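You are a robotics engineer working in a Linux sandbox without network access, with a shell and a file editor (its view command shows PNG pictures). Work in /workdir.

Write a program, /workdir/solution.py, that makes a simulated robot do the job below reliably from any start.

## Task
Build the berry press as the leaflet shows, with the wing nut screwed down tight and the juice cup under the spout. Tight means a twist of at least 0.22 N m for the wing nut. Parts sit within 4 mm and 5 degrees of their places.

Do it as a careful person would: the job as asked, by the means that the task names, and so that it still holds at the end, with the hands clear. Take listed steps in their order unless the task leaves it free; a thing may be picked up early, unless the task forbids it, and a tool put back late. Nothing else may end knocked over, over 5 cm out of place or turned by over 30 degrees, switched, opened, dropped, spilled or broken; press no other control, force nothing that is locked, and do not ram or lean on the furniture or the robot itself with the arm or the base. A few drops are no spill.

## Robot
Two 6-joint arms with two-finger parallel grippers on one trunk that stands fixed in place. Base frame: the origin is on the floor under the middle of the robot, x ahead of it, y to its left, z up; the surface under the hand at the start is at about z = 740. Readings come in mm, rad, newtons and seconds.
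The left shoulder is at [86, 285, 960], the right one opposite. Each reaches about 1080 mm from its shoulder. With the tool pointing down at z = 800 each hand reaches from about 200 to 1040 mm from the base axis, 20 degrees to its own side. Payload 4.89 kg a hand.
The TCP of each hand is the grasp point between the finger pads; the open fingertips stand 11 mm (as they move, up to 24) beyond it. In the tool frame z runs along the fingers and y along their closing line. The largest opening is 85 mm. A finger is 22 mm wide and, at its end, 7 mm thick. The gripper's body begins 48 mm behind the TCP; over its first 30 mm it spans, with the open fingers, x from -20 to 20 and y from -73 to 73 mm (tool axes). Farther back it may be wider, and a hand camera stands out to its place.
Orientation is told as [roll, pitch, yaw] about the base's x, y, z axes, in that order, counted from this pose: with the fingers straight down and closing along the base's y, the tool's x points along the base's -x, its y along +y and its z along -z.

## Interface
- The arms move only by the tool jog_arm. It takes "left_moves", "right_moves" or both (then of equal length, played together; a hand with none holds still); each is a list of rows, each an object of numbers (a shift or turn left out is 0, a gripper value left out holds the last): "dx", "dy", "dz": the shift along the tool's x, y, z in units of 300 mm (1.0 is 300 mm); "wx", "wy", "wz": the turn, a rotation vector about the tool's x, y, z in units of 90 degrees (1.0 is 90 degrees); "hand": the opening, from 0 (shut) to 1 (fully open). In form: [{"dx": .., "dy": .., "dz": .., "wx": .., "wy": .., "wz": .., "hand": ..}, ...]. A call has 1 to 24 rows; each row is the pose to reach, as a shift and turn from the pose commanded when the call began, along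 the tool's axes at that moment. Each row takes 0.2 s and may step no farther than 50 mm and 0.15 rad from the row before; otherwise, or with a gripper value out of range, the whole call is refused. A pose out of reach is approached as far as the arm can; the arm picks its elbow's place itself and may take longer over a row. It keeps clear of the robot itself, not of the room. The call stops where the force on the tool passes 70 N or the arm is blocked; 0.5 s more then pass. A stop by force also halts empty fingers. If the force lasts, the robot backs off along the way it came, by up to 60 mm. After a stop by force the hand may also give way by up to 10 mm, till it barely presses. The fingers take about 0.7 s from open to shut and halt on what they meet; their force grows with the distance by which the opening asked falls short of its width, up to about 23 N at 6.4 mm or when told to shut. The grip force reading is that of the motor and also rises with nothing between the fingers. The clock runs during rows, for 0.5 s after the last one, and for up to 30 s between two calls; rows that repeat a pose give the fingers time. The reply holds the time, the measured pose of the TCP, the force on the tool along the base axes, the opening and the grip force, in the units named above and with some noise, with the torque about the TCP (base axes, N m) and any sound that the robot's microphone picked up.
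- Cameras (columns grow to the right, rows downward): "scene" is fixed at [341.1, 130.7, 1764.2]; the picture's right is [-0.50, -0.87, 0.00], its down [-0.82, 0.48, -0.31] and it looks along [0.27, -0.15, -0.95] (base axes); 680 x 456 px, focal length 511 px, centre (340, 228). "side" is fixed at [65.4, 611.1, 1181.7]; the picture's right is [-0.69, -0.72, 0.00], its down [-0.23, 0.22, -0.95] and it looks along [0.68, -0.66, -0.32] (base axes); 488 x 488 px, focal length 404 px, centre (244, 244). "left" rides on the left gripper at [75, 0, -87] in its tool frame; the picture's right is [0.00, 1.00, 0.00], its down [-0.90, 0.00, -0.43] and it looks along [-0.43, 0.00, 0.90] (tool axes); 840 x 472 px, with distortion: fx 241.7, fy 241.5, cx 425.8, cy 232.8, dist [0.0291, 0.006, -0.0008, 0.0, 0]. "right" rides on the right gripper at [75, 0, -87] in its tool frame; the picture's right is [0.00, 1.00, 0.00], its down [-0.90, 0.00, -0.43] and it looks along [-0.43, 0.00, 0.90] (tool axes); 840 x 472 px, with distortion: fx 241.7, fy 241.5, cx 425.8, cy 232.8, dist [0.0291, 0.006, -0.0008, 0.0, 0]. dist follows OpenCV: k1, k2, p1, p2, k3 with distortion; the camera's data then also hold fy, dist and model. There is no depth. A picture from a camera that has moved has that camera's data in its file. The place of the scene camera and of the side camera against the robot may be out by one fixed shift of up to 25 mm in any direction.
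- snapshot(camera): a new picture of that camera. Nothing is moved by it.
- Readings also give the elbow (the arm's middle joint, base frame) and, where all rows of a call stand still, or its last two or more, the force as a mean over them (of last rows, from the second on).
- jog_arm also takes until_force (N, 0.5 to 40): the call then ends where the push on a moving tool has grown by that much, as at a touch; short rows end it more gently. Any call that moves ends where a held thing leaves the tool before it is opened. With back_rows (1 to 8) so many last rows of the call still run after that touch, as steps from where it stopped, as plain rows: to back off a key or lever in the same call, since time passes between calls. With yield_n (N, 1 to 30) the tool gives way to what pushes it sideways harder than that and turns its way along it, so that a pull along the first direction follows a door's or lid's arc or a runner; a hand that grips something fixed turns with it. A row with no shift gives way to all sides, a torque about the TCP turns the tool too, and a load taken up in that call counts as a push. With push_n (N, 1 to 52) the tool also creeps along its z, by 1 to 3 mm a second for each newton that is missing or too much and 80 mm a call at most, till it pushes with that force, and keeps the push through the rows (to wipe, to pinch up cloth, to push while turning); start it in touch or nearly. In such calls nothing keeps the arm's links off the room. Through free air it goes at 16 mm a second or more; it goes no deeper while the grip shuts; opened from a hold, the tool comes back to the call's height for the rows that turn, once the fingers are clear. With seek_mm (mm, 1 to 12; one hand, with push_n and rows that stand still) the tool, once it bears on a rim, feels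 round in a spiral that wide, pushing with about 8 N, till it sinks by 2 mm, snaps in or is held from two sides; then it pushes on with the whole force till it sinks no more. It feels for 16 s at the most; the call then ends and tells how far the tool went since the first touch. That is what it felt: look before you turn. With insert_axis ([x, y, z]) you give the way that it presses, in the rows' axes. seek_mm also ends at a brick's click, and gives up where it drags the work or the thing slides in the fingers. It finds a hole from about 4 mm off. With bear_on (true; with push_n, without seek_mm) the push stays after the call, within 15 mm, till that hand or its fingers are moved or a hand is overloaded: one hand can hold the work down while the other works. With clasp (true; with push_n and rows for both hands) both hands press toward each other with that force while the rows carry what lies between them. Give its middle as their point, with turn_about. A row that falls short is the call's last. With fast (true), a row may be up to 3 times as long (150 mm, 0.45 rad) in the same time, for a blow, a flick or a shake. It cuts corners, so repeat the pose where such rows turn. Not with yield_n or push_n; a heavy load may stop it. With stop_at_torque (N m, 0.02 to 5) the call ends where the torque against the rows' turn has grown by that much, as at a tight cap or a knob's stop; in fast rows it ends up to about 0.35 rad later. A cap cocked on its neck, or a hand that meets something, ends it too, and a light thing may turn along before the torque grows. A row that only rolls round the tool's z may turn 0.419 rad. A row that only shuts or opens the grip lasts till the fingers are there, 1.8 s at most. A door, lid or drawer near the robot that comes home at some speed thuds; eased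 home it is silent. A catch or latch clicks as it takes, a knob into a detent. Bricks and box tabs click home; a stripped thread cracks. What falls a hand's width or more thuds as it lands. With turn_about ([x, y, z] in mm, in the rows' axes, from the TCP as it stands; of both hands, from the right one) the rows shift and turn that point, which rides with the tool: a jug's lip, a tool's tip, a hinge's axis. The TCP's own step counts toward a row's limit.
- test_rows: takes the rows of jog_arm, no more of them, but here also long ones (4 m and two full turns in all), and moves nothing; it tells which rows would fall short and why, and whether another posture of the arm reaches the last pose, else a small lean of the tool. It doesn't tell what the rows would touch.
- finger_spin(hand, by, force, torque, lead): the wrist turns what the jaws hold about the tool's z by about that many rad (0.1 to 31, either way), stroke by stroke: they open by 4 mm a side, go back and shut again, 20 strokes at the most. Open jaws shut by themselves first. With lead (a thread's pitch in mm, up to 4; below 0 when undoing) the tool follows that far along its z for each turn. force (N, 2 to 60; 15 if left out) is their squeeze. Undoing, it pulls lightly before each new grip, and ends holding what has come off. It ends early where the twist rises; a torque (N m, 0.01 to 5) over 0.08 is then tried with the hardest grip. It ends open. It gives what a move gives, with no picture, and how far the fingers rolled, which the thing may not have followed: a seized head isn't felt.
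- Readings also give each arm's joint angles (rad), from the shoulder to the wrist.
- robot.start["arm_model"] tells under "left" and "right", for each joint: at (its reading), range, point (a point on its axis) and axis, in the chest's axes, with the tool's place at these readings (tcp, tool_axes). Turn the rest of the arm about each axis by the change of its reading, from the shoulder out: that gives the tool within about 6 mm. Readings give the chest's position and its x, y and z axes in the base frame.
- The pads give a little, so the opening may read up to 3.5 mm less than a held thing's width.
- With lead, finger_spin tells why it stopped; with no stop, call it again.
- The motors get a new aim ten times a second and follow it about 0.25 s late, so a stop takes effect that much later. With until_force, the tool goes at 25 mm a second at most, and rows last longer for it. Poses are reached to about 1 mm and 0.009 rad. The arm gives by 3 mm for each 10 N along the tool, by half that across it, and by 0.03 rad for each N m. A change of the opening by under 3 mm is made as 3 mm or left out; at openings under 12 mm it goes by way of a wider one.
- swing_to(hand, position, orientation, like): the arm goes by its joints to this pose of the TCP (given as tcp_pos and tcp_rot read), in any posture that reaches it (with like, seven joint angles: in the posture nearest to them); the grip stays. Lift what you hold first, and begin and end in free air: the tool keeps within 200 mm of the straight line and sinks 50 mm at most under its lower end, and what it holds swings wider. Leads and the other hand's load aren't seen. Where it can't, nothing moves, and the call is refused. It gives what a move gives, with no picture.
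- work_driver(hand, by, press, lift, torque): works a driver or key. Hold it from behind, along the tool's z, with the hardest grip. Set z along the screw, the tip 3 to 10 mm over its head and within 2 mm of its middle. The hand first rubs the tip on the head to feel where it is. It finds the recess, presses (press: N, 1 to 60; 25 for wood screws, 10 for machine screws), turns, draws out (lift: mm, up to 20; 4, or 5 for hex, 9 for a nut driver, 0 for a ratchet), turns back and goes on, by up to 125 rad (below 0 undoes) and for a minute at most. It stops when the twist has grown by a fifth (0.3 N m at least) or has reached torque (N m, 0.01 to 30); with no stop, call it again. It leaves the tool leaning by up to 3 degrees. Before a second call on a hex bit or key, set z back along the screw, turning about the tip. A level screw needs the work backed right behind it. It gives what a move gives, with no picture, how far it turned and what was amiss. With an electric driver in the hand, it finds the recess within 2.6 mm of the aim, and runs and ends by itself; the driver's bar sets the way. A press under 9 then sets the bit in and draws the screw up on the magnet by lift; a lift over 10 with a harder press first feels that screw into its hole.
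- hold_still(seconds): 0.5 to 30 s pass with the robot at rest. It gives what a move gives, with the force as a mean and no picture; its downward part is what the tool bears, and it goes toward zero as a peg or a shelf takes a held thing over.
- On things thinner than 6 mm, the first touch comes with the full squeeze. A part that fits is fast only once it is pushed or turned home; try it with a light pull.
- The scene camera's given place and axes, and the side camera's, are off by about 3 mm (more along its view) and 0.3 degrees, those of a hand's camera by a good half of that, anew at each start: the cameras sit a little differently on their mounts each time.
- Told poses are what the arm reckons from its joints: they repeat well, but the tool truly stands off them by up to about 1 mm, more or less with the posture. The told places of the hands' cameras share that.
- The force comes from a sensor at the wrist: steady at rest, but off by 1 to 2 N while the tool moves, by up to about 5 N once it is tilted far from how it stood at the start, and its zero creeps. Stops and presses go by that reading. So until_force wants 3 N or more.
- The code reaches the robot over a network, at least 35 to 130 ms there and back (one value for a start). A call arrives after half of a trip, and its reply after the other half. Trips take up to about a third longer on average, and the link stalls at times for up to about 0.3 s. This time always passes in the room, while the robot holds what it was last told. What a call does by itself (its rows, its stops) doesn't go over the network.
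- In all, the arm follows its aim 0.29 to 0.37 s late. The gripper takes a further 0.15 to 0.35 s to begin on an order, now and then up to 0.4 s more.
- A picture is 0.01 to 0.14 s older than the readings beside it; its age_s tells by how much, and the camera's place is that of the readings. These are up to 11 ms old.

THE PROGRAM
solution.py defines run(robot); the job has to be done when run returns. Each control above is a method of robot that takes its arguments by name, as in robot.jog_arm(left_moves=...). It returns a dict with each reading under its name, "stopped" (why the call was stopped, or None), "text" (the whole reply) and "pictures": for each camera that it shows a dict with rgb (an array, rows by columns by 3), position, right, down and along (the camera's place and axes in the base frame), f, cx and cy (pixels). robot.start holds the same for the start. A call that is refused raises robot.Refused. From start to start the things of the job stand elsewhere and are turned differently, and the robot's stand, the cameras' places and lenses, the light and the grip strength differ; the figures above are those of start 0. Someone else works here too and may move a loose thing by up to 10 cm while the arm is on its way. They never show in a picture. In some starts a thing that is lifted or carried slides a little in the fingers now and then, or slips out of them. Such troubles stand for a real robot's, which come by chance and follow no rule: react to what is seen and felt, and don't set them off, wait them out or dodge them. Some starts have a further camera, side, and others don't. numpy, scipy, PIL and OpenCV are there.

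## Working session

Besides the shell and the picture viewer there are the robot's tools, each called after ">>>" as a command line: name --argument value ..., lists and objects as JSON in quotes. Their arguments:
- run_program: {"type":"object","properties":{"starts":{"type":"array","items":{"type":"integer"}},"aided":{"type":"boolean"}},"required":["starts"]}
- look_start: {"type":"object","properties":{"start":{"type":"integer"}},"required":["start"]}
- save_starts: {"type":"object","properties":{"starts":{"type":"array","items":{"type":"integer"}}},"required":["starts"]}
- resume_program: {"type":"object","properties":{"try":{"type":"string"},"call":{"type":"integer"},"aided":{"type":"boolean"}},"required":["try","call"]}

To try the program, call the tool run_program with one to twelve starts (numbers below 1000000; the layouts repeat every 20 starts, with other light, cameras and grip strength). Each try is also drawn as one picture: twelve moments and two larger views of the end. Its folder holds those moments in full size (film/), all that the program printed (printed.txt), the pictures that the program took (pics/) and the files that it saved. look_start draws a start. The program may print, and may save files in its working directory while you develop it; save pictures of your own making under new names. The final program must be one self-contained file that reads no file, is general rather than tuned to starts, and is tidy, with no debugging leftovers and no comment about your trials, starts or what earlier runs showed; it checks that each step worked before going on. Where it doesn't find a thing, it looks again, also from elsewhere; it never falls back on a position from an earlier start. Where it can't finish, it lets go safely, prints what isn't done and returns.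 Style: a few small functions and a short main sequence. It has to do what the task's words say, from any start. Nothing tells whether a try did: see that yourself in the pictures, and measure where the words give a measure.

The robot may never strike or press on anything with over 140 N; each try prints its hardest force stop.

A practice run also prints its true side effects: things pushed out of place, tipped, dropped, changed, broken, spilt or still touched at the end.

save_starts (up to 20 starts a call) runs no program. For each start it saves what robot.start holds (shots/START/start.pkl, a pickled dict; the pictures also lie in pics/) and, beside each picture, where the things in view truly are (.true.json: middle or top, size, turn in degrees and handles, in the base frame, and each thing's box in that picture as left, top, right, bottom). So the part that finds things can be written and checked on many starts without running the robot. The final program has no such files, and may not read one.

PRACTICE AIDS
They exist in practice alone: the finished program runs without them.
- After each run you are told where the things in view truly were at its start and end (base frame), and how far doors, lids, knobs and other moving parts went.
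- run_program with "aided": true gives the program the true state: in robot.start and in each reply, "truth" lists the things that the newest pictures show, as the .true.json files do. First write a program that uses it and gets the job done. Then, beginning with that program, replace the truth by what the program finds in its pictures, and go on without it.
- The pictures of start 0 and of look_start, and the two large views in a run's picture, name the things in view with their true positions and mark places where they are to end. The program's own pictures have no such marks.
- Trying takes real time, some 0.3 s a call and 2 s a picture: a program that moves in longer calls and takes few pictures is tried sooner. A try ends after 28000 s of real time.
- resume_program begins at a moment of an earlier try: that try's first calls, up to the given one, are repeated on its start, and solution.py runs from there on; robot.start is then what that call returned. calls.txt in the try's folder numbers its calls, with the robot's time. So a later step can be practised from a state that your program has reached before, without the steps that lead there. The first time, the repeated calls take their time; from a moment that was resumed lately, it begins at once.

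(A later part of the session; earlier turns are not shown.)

```bash
cd /workdir && ls && ls src && awk 'length>120' src/[a-f]_*.py | head && grep -n "def cup_set" -A45 src/e_right.py src/d_job.py src/f_run.py | head -120
```

```text
body.py
build.sh
e1.py
ed.py
ev.sh
left0.pkl
lib0.py
lib1.py
lib2.py
lib3.py
meas.py
o.py
o1.txt
o2.txt
pics
r0.pkl
r1.pkl
right0.pkl
runs
shots
solution.py
src
src_017
src_021
src_023b
src_024
src_026
src_029
src_030
src_031
src_033
src_034
start0
strays.pkl
t1.py
t10.py
t11.py
t12.py
t13.py
t14.py
t15.py
t16.py
t17.py
t18.py
t19.py
t2.py
t20.py
t21.py
t22.py
t23.py
t24.py
t25.py
t26.py
t27.py
t28.py
t29.py
t3.py
t30.py
t31.py
t32.py
t33.py
t34.py
t35.py
t36.py
t37.py
t38.py
t39.py
t4.py
t40.py
t41.py
t42.py
t43.py
t44.py
t45.py
t46.py
t47.py
t48.py
t49.py
t5.py
t50.py
t51.py
t52.py
t53.py
t54.py
t55.py
t56.py
t57.py
t58.py
t59.py
t6.py
t60.py
t61.py
t62.py
t63.py
t64.py
t65.py
t66.py
t7.py
t8.py
t9.py
t_dims.py
t_lib.py
t_mock.py
t_parts.py
tr.py
truth.py
v
vt.py
x1.py
x_cup.py
x_cup2.py
x_drop.py
x_exp.py
x_fall.py
x_feed.py
x_lost.py
a_head.py
b_find.py
b_stray.py
c_arm.py
d_job.py
e_right.py
f_run.py
z_dev.py
src/d_job.py:581:def cup_set(bench):
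src/d_job.py-582-    arm = bench.arm
src/d_job.py-583-    goal = bench.press @ frame((CUP_DISTANCE, 0, TONGUE))
src/d_job.py-584-    viewpoint = upright(apply(goal, (40, 0, 160)), arm.bearing(goal))
src/d_job.py-585-    if norm((arm.pose - viewpoint)[:3, 3]) > 30:
src/d_job.py-586-        bench.travel(viewpoint)
src/d_job.py-587-    view, shape = arm.look(), part_shape(CUP)
src/d_job.py-588-    view.hide(apply(goal, cylinder(CUP.radius + 1, -1.5, CUP.height)))
src/d_job.py-589-    bench.track_press(view)
src/d_job.py-590-    goal = cup_place(bench, view)
src/d_job.py-591-    pose = best_fit(view, shape, [fit([view], shape, slide(view, shape, goal, 8))], 0.45)
src/d_job.py-592-    return pose is not None and apart(pose, goal) < 3
src/d_job.py-593-
src/d_job.py-594-
```

```bash
cd /workdir && cat src/a_head.py src/c_arm.py
```

```text
"""Builds the berry press: board, staves, hoop, spacers, washer, wing nut and cup.

Things are found by fitting their outlines to the edges in the hand cameras' pictures.
Lengths are in mm and angles in rad. A pose is a 4x4 matrix in the base frame; a thing's
origin is the middle of its underside, and the x axis of the press runs along its spout.
"""
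from collections import namedtuple
from itertools import combinations, product

import cv2
import numpy as np
from numpy.linalg import inv, norm
from scipy.spatial import ConvexHull
from scipy.spatial.transform import Rotation

TABLE, TRAY = 740.0, 752.0
UP = np.array([0.0, 0.0, 1.0])

# rings: (radius, height) of the round edges seen from above; foot: radius of the underside;
# width: what the jaws close on; clear: how far above the underside the fingertips stay.
Kind = namedtuple("Kind", "name radius height rings foot width clear")
BOARD = Kind("pressing board", 49, 34, ((21.2, 34), (6.7, 34), (48.5, 13.8)), 48.8, 44, 18)
HOOP = Kind("hoop", 68, 19, ((67.5, 18.7), (54.9, 18.7)), 67.6, 13, 7)
SPACER = Kind("spacer", 24, 28, ((23.6, 28), (8.9, 28), (6.9, 25.8)), 24.0, 47, 5)
WASHER = Kind("washer", 19, 10, ((18.5, 9.7), (8.1, 9.7)), 19.2, 37, 1.5)
NUT = Kind("wing nut", 36, 29, ((12.5, 20), (8.0, 20)), 13.0, 25, 3)
CUP = Kind("cup", 28, 42, ((27.1, 42.4), (24.4, 42.4)), 25.5, 53, 14)
CUP_BAND = (27.1, 38.1)  # the lower edge of its coloured band
KINDS = (BOARD, HOOP, SPACER, WASHER, NUT, CUP)
PLANK = Kind("stave", 11, 110, (), 5, 10, 0)

# The press, with heights above the table.
FLOOR, ROD_TOP, STAVE_TOP, TONGUE = 84, 236, 172, 6
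POCKET_RADIUS, CUP_DISTANCE = 55.8, 136.3
STAVE = np.array([22.0, 10.0, 110.0])
SOCKETS = [(x, y) for y in (-67.5, -22.5, 22.5, 67.5) for x in (-75, 0, 75)]
SEAT_HOOP, SEAT_NUT = 156, 212

CLEAR = 1030  # height of the TCP at which the fingers pass over the finished press
LOW = 808  # height at which a carried part passes over the other loose ones
LOWEST = 933  # height of the TCP at which the palm still clears the rod
PITCHES = (0, 0.14, 0.28, 0.42)  # leaning the hand back adds reach
TIGHT = 0.32  # N m
BACK = 50  # how far the hand stands off before it closes in on a fallen part
HIDDEN = 9999  # a cover of this height hides everything
ATTEMPTS = 12


class Trouble(Exception):
    """A step went wrong in a way that another attempt may mend."""


def attempt(step, *arguments):
    """The step's result; None, with a word on why, if it runs into trouble."""
    try:
        return step(*arguments)
    except Trouble as trouble:
        print(f"Trouble: {trouble}")
        return None


# ---------------------------------------------------------------- geometry

def frame(at=(0, 0, 0), turn=(0, 0, 0)):
    pose = np.eye(4)
    pose[:3, :3], pose[:3, 3] = Rotation.from_rotvec(turn).as_matrix(), at
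    return pose


def upright(at, yaw=0.0):
    return frame(at, yaw * UP)


def apply(pose, points):
    return np.asarray(points, float) @ pose[:3, :3].T + pose[:3, 3]


def shifted(pose, by):
    return frame(by) @ pose


def nudged(pose, step):
    """The pose shifted by step[:3] and turned about its own origin by step[3:]."""
    return frame(pose[:3, 3] + step[:3], step[3:]) @ shifted(pose, -pose[:3, 3])


def yaw_of(pose):
    return np.arctan2(pose[1, 0], pose[0, 0])


def tilt_of(pose):
    """The level rotation vector that takes the vertical into the pose's z axis."""
    axis = np.cross(UP, pose[:3, 2])
    return axis * np.arctan2(norm(axis), pose[2, 2]) / max(norm(axis), 1e-9)


def angle_of(pose):
    return Rotation.from_matrix(pose[:3, :3]).magnitude()


def apart(a, b):
    return norm(a[:2, 3] - b[:2, 3])


def wrap(angle, period=2 * np.pi):
    return (angle + period / 2) % period - period / 2


# ---------------------------------------------------------------- outlines
# An outline is an (n, 2, 3) array of short strokes along a thing's edges. A shape is a
# function that gives the outline seen from an eye, both in the thing's own frame.

def arc(radius, z, count, middle=0.0, half=np.pi):
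    angle = middle + half * (2 * (np.arange(count) + 0.5) / count - 1)[:, None] + [0, 0.01]
    return np.stack([radius * np.cos(angle), radius * np.sin(angle), np.full_like(angle, z)], -1)


def line(a, b, count):
    along = ((np.arange(count) + 1) / (count + 1))[:, None] + [0, 0.01]
    return np.array(a) + along[..., None] * np.subtract(b, a)


def rectangle(x, y, z, x_count, y_count):
    return np.vstack([line((-x, s * y, z), (x, s * y, z), x_count) for s in (-1, 1)]
                     + [line((s * x, -y, z), (s * x, y, z), y_count) for s in (-1, 1)])


def cylinder(radius, low, high, taper=0):
    return np.vstack([arc(radius - taper, low, 20)[:, 0], arc(radius, high, 20)[:, 0]])


def hoop_pieces(z):
    return [np.vstack([arc(r, z + rise, 3, k * np.pi / 6, 0.42)[:, 0] for r in (54, 69) for rise in (0, HOOP.height)])
            for k in range(12)]


def box(size):
    return np.array(list(product((-0.5, 0.5), (-0.5, 0.5), (0, 1)))) * size


def ring_outline(kind):
    return np.vstack([arc(radius, z, int(14 + radius / 2)) for radius, z in kind.rings])


def top_shape(kind):
    outline = ring_outline(kind)
    return lambda eye: outline


def wing_outline(eye_x):
    ridge = [line((13, y, 18.5), (30, y, 28), 4) for y in (-2.8, 2.8)]
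    ridge += [line((30, y, 28), (36, y, 24), 1) for y in (-2.8, 2.8)]
    end = 10 if eye_x > 36 else 24
    return np.vstack(ridge + [line((35.7, -3, end), (35.7, 3, end), 2)])


def part_shape(kind):
    def shape(eye):
        parts = [ring_outline(kind)]
        spread = np.hypot(*eye[:2])
        if spread > kind.foot + 0.2 * eye[2]:
            half = 0.75 * np.arccos(kind.foot / spread)
            rings = [(kind.foot, 0.3)] + [CUP_BAND] * (kind is CUP)
            parts += [arc(*ring, 10, np.arctan2(eye[1], eye[0]), half) for ring in rings]
        if kind is NUT:
            parts += [wing_outline(-eye[0]) * (-1, 1, 1), wing_outline(eye[0])]
        return np.vstack(parts)
    return shape


def tongue_shape(eye):
    """The edge of the cup's tongue against the table: the lower one where its flank is in sight."""
    strokes = np.vstack([line((100, y, 1), (CUP_DISTANCE, y, 1), 8) for y in (-34, 34)]
                        + [arc(34, 1, 24, 0, np.pi / 2) + [CUP_DISTANCE, 0, 0]])
    outward = strokes - strokes.clip(None, CUP_DISTANCE) * (1, 0, 0)
    flank = ((eye - strokes) * outward)[:, :1, :2].sum(2, keepdims=True) > 0
    return strokes + (TONGUE - 1) * UP * ~flank


def press_shape(eye):
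    sector = np.vstack([rectangle(5.1, 11.05, FLOOR, 2, 3) + [POCKET_RADIUS, 0, 0],
                        line((69.6, -18.6, FLOOR), (69.6, 18.6, FLOOR), 5)])
    parts = [apply(upright((0, 0, 0), k * np.pi / 6), sector) for k in range(12)]
    parts += [arc(radius, 75.4, 60, np.pi, np.pi - 0.3) for radius in (91.9, 94.8)]
    return np.vstack(parts + [tongue_shape(eye)])


def stave_top():
    return rectangle(10.5, 4.6, STAVE[2] - 0.3, 4, 2)


def stave_shape(eye):
    corners = [(x, y) for x in (-11, 11) for y in (-5, 5) if eye[0] * x > x * x or eye[1] * y > y * y]
    return np.vstack([stave_top()] + [line((x, y, 80), (x, y, 108), 3) for x, y in corners])


def rack_shape(sockets):
    outline = np.vstack([rectangle(110, 92.4, 0, 30, 30)] + [stave_top() + [x, y, 0] for x, y in sockets])
    return lambda eye: outline


# ---------------------------------------------------------------- pictures

def fingertip(width):
    """How far the fingertips stand beyond the TCP at this opening."""
    return np.sqrt(57.15 ** 2 - (width / 2 - 5.2) ** 2) - 32.4


def sample(image, pixels):
    flat = np.clip(pixels, -9, 2000).astype(np.float32).reshape(-1, pixels.shape[-2], 2)
    values = cv2.remap(image, flat, None, cv2.INTER_LINEAR, borderMode=cv2.BORDER_REPLICATE)
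    return values.reshape(pixels.shape[:-1] + image.shape[2:])


def edge_field(image, grain):
    """Two channels: the cosine and sine of twice the edges' direction, faded where they are faint."""
    gx, gy = (cv2.Sobel(image, cv2.CV_32F, *order, scale=1 / 8) for order in ((1, 0), (0, 1)))
    xx, yy, xy = (gx * gx).sum(2), (gy * gy).sum(2), (gx * gy).sum(2)
    return np.dstack([yy - xx, -2 * xy]) / (xx + yy + np.float32(grain ** 2))[..., None]


def doubled(strokes):
    angle = 2 * np.arctan2(*np.moveaxis(strokes[..., 1, :2] - strokes[..., 0, :2], -1, 0)[::-1])
    return np.stack([np.cos(angle), np.sin(angle)], -1)


class View:
    """A hand camera's picture, with a map of what is hidden in it."""

    def __init__(self, picture, arm):
        self.arm, self.lens, self.tool = arm, picture, arm.pose
        self.image = cv2.GaussianBlur(np.sqrt(picture["rgb"].astype(np.float32) / 255), (0, 0), 0.6)
        self.grain = max(0.015, 2.5 * np.median(norm(np.diff(self.image, axis=0), axis=2)))
        self.field = edge_field(self.image, self.grain)
        axes = np.array([picture["right"], picture["down"], picture["along"]]).T
        self.told = frame(picture["position"], Rotation.from_matrix(axes).as_rotvec())
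        self.cover = np.zeros(self.image.shape[:2], np.float32)
        self.cover[:3] = self.cover[375:] = self.cover[:, :3] = self.cover[:, -3:] = HIDDEN
        tip = np.array([0, arm.width / 2, -fingertip(arm.width)])
        finger = [(x, y, z) for x in (-12, 12) for y, z in ((-0.5, -1), (8, -1), (15, 22), (15, 40), (-0.5, 40))]
        links = [(8, 3, 42), (8, 29, 49), (-11, 0, 38), (40, 75, 70), (40, 0, 70)]
        for corners, side in product((finger, links), (-1, 1)):
            self.hide(apply(arm.pose, (tip + corners) * (1, side, 1)), HIDDEN)

    @property
    def camera(self):
        return self.told @ self.arm.mount

    def project(self, points):
        local = apply(inv(self.camera), points)
        x, y = np.moveaxis(local[..., :2] / np.maximum(local[..., 2:], 1), -1, 0)
        k1, k2, p1, p2, k3 = self.lens["dist"]
        r = x * x + y * y
        gain = 1 + r * (k1 + r * (k2 + r * k3))
        u = x * gain + 2 * p1 * x * y + p2 * (r + 2 * x * x)
        v = y * gain + 2 * p2 * x * y + p1 * (r + 2 * y * y)
        return np.stack([self.lens["f"] * u + self.lens["cx"], self.lens["fy"] * v + self.lens["cy"]], -1)

    def hide(self, corners, below=None):
        """Marks a convex body as hiding what lies lower than it."""
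        mask = np.zeros(self.cover.shape, np.uint8)
        hull = cv2.convexHull(np.clip(self.project(corners), -3000, 3000).round().astype(np.int32))
        cv2.fillConvexPoly(mask, hull, 1)
        below = corners[:, 2].min() + 1 if below is None else below
        self.cover = np.maximum(self.cover, cv2.dilate(mask, None) * np.float32(below))

    def sees(self, points):
        return sample(self.cover, self.project(points)) < points[..., 2]

    def outline(self, shape, pose):
        """The strokes of the shape that are in sight, in its own frame, and their share of all."""
        strokes = shape(apply(inv(pose), self.camera[:3, 3]))
        seen = self.sees(apply(pose, strokes[:, 0]))
        return strokes[seen], seen.mean()

    def contrast(self, strokes):
        """From -1 to 1: how well the picture's edges run along each stroke."""
        pixels = self.project(strokes)
        return (sample(self.field, pixels[..., 0, :]) * doubled(pixels)).sum(-1)

    def colour(self, points):
        return np.median(sample(self.image, self.project(points)), 0) ** 2

    def hue(self, points):
        colours = sample(self.image, self.project(points)) + 0.01
        return colours / colours.sum(-1, keepdims=True)

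    def edges(self, strokes, reach):
        """The strongest edge across each stroke: its pixel, its normal and whether there is one."""
        start, end = np.moveaxis(self.project(strokes), 1, 0)
        normal = (end - start)[:, ::-1] * [-1, 1] / norm(end - start, axis=1)[:, None]
        offsets = np.arange(-reach - 1, reach + 1.1, 0.25)
        profile = sample(self.image, start[:, None] + offsets[:, None] * normal[:, None])
        slope, offsets = norm(profile[:, 6:] - profile[:, :-6], axis=2) / 1.5, offsets[3:-3]
        peak = (slope[:, 1:-1] >= slope[:, :-2]) & (slope[:, 1:-1] > slope[:, 2:])
        rank = peak * slope[:, 1:-1] * np.exp(-(offsets[1:-1] / reach) ** 2)
        best, rows = rank.argmax(1) + 1, np.arange(len(strokes))
        before, top, after = (slope[rows, best + k] for k in (-1, 0, 1))
        offset = offsets[best] + 0.25 * np.clip((before - after) / (2 * (before - 2 * top + after) - 1e-9), -1, 1)
        return start + offset[:, None] * normal, normal, (rank.max(1) > 0) & (top > 0.7 * self.grain)


class Plan:
    """A view redrawn as seen from straight above, for sliding outlines over an area."""
    STEP, BORDER = 1.4, 106

    def __init__(self, view, middle=None, span=(220, 260)):
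        self.view, self.fields = view, {}
        middle = apply(view.tool, (-15, 0, 0)) if middle is None else middle
        self.x, self.y = (m + self.STEP * np.arange(-int(s / self.STEP) - self.BORDER, int(s / self.STEP) + self.BORDER)
                          for m, s in zip(middle, span))

    def field(self, z):
        if z not in self.fields:
            x, y = np.meshgrid(self.x[::4], self.y[::4])
            coarse = self.view.project(np.dstack([x, y, np.full_like(x, z)])).clip(-99, 2000).astype(np.float32)
            pixels = cv2.warpAffine(coarse, np.diag([4.0, 4, 1])[:2], (len(self.x), len(self.y)))
            field = edge_field(sample(self.view.image, pixels), 1.5 * self.view.grain)
            self.fields[z] = cv2.split(field * (sample(self.view.cover, pixels) < z)[..., None])
        return self.fields[z]

    def search(self, shape, poses, count):
        """The poses, each slid level to where the shape matches best: so many places, best first."""
        b, scores = self.BORDER, []
        eye = self.view.camera[:3, 3] - (self.x.mean(), self.y.mean(), 0)
        for pose in poses:
            strokes = apply(pose, shape(apply(inv(pose), eye)))
            score = np.zeros((len(self.y) - 2 * b, len(self.x) - 2 * b), np.float32)
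            directions = doubled((strokes - eye) / (eye[2] - strokes[..., 2:])) / len(strokes)
            for (x, y, z), weights in zip(strokes[:, 0], directions):
                column, row = b + round(x / self.STEP), b + round(y / self.STEP)
                window = np.s_[row:row + score.shape[0], column:column + score.shape[1]]
                for channel, weight in zip(self.field(2 * round(z / 2)), weights):
                    cv2.scaleAdd(channel[window], weight, score, score)
            scores.append(score)
        best = np.max(scores, 0)
        rows, columns = np.nonzero((best == cv2.dilate(best, np.ones((15, 15)))) & (best > 0.15))
        peaks = sorted(zip(rows, columns), key=lambda peak: -best[peak])[:count]
        return [shifted(poses[np.argmax([score[r, c] for score in scores])], (self.x[b + c], self.y[b + r], 0))
                for r, c in peaks]


# ---------------------------------------------------------------- fitting
# How far a fit may be expected to move a pose: x, y, z and the turns about them.
FLAT = (20, 20, 0, 0, 0, 0.3)
NUDGE = (20, 20, 0, 0, 0, 0.008)
LOOSE = (20, 20, 6, 0.2, 0.2, 0.3)
MOUNT = (2, 2, 2, 0.004, 0.004, 0.004)
WIDE = (5, 4, 3, 2, 1.5, 1.2)  # how many pixels off an edge is looked for, pass by pass, from a rough guess


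def fit(views, shape, pose, spread=FLAT, reaches=(3, 2, 1.5, 1.2), calibrate=False):
    """Draws the shape onto the views' edges; with calibrate, the camera's mount is fitted as well."""
    arm = views[0].arm
    mount, scale = arm.mount, np.r_[spread, np.multiply(MOUNT, calibrate)]
    free = np.flatnonzero(scale)
    state = np.zeros(12)
    for reach in reaches:
        found = []
        for view in views:
            strokes = view.outline(shape, nudged(pose, state[:6]))[0]
            if len(strokes):
                pixels, normals, real = view.edges(apply(nudged(pose, state[:6]), strokes), reach)
                found.append((view, strokes[real, 0], pixels[real], normals[real]))

        def errors(trial):
            now, arm.mount = nudged(pose, trial[:6]), nudged(mount, trial[6:])
            return np.concatenate([[]] + [((view.project(apply(now, points)) - pixels) * normals).sum(1)
                                          for view, points, pixels, normals in found])

        for _ in range(3):
            miss = errors(state)
            slopes = np.array([errors(state + 1e-4 * scale * np.eye(12)[k]) - miss for k in free]) / 1e-4
            weighted = slopes / (1 + (miss / (0.3 * reach)) ** 2) / (0.5 * reach) ** 2
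            pull = weighted @ miss + state[free] / scale[free]
            state[free] -= scale[free] * np.linalg.solve(weighted @ slopes.T + np.eye(len(free)), pull)
        arm.mount = nudged(mount, state[6:])
    return nudged(pose, state[:6])


def quality(view, shape, pose, least=0.35):
    """The mean contrast along the shape's outline; 0 if too little of it is in sight."""
    strokes, share = view.outline(shape, pose)
    return view.contrast(apply(pose, strokes)).mean() if share >= least else 0.0


def slide(view, shape, pose, span, axes=np.eye(3)[:2]):
    """The pose shifted along two axes, by up to span, to where the outline matches best."""
    strokes = view.outline(shape, pose)[0]
    if not len(strokes):
        return pose
    shifts = np.array(list(product(np.linspace(-span, span, 17), repeat=2))) @ axes
    scores = view.contrast(apply(pose, strokes) + shifts[:, None, None]).mean(1)
    return shifted(pose, shifts[scores.argmax()])


def spin(view, shape, pose, angles):
    """The pose turned about its z axis by that angle at which the outline matches best."""
    return max((pose @ upright((0, 0, 0), a) for a in angles), key=lambda p: quality(view, shape, p, 0.1))


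# ---------------------------------------------------------------- the arms

class Arm:
    """One arm. Its pose is the TCP's, with z up the wrist and x away from the camera."""
    STRETCH = 811

    def __init__(self, robot, name):
        self.robot, self.name, self.side = robot, name, 1 if name == "left" else -1
        self.base = np.add(robot.start["chest position"], robot.start["arm_model"][name]["point"][0])
        self.mount = np.eye(4)  # the camera's true pose against its told one
        self.load = np.eye(4)  # the held thing's pose in the hand
        self.origin = None  # the hand's pose where that thing can be put back; None when it is empty
        self.parted = np.eye(4)  # a thing's pose as it last left the fingers
        self.read(robot.start)

    def read(self, reply):
        turn = Rotation.from_euler("xyz", reply[f"{self.name}_tcp_rot"])
        self.pose = frame(reply[f"{self.name}_tcp_pos"], turn.as_rotvec())
        self.width, self.twist = reply[f"{self.name}_grip_width"], reply[f"{self.name}_ft_torque"][2]
        self.weight = -reply[f"{self.name}_wrist_force"][2]

    def look(self):
        return View(self.robot.snapshot(camera=self.name)["pictures"][self.name], self)

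    def bearing(self, pose):
        return np.arctan2(pose[1, 3] - self.base[1], pose[0, 3] - self.base[0])

    def wrist(self, pose):
        """The joints of the wrist at this pose, from the hand to the forearm."""
        outer = apply(pose, (0, 0, 242)) - self.base
        swing = np.arctan2(outer[1], outer[0]) + self.side * np.arcsin(134 / norm(outer[:2]))
        across = np.array([-np.sin(swing), np.cos(swing), 0])
        link = np.cross(across, pose[:3, 2])
        inner = outer - 100 * link / norm(link)
        return self.base + [outer, inner, inner - across * (inner @ across)]

    def stretch(self, pose):
        return norm(self.wrist(pose)[-1] - self.base)

    def reaches(self, pose, twist=2.1):
        """Tells whether the arm gets to this pose with the hand turned by less than twist, and short of its stop."""
        outer, inner, forearm = self.wrist(pose)
        return (norm(forearm - self.base) < self.STRETCH - 5 and abs(wrap(yaw_of(pose) - self.bearing(pose))) < twist
                and pose[:3, 0] @ (outer - inner) > 100 * np.cos(2.95))

    def leaned(self, pose):
        """The pose, leaned toward the shoulder about the load's origin as far as the reach asks."""
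        axis = np.cross(pose[:3, 3] - self.base, UP)
        for angle in np.arange(0, 0.9, 0.01):
            lean = nudged(pose @ self.load, np.r_[0, 0, 0, angle * axis / norm(axis)]) @ inv(self.load)
            if self.stretch(lean) < self.STRETCH:
                return lean
        raise Trouble(f"the way leads out of the {self.name} arm's reach")

    def jog(self, steps, opening=None, **options):
        """Plays shifts and turns in the hand's frame as rows; tells why it was stopped, if it was."""
        scale = np.array([-300, 300, -300, -np.pi / 2, np.pi / 2, -np.pi / 2])
        grip = {} if opening is None else {"hand": opening / 85}
        rows = [dict(zip(("dx", "dy", "dz", "wx", "wy", "wz"), (step / scale).tolist()), **grip) for step in steps]
        try:
            reply = self.robot.jog_arm(**{f"{self.name}_moves": rows}, **options)
        except self.robot.Refused as refusal:
            raise Trouble(f"a move was refused: {refusal}")
        self.read(reply)
        if self.origin is not None and (self.width < 5 or "left the tool" in (reply["stopped"] or "")):
            self.parted, self.load, self.origin = self.held, np.eye(4), None
            raise Trouble("the part slipped out of the fingers")
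        return reply["stopped"]

    def follow(self, poses, opening=None, **options):
        for first in range(0, len(poses), 20):
            steps = [inv(self.pose) @ pose for pose in poses[first:first + 20]]
            steps = [np.r_[step[:3, 3], Rotation.from_matrix(step[:3, :3]).as_rotvec()] for step in steps]
            stopped = self.jog(steps + steps[-1:], opening, **options)
            if stopped:
                return stopped
        return None

    def coordinates(self, pose):
        """Place, tilt and yaw; the yaw is counted so that it never runs through the wrist's stop."""
        yaw, bearing = yaw_of(frame(turn=-tilt_of(pose)) @ pose), self.bearing(pose)
        return np.r_[pose[:3, 3], tilt_of(pose), bearing + wrap(yaw - bearing)]

    def path(self, goals, pace, ease=0):
        """Poses on the straight ways from goal to goal, at most pace apart, and closer at both ends."""
        knots = np.array([self.coordinates(pose) for pose in [self.pose] + goals])

        def along(share):
            point = np.array([np.interp(share, range(len(knots)), column) for column in knots.T])
            return self.leaned(frame(point[:3], point[3:6]) @ upright((0, 0, 0), point[6]))

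        shares = np.linspace(0, len(goals), 12 * len(goals) + 1)
        poses = [self.pose] + [along(share) for share in shares[1:]]
        hops = [inv(a) @ b for a, b in zip(poses, poses[1:])]
        rows = np.cumsum([0] + [max(norm(hop[:3, 3]) / pace, angle_of(hop) / 0.125, 1e-6) for hop in hops])
        count = int(np.ceil(rows[-1])) + (ease if rows[-1] > 0.3 else 0)
        speed = np.minimum(np.minimum(np.arange(count), np.arange(count)[::-1]) + 0.5, max(ease, 0.5))
        return [along(share) for share in np.interp(np.cumsum(speed) / speed.sum() * rows[-1], rows, shares)]

    def move(self, *goals, opening=None, within=3.0):
        """Moves through free air, gently with a load, and corrects what the load's origin is then off by."""
        poses = self.path(list(goals), 45 if self.origin is None else 26, 2)
        stopped = self.follow(poses, opening)
        for _ in range(3):
            miss = (poses[-1] @ self.load - self.pose @ self.load)[:3, 3]
            if stopped or norm(miss) > 25:
                raise Trouble(f"the {self.name} arm did not get where it was sent: {stopped}")
            if norm(miss) < within:
                return
            stopped = self.follow([shifted(self.pose, miss)])

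    def feel(self, goal, force, pace=5):
        """Moves slowly, and stops at a touch of this force; tells whether it touched."""
        return bool(self.follow(self.path([goal], pace), until_force=force))

    def rise(self, z):
        if z > self.pose[2, 3] + 3:
            self.move(shifted(self.pose, (z - self.pose[2, 3]) * UP))

    def back_off(self):
        self.move(self.pose @ frame((0, 0, BACK)))

    def grip(self, opening):
        self.jog([np.zeros(6)], opening)

    def take(self, pose, width):
        """Shuts the jaws on the thing at this pose."""
        self.grip(0)
        if abs(self.width - width) > 4:
            self.grip(min(width + 16, 85))
            raise Trouble(f"the jaws closed to {self.width} mm instead of {width} mm")
        self.load, self.origin = inv(self.pose) @ pose, self.pose

    def release(self, opening):
        self.parted, self.load, self.origin = self.held, np.eye(4), None
        self.grip(opening)

    @property
    def held(self):
        return self.pose @ self.load

    def holding(self, at, yaw, load=None):
        """The hand's pose, headed along yaw, that has the load stand upright at this place."""
        hand = inv(self.load if load is None else load)
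        return upright(at, yaw - yaw_of(hand)) @ hand
```

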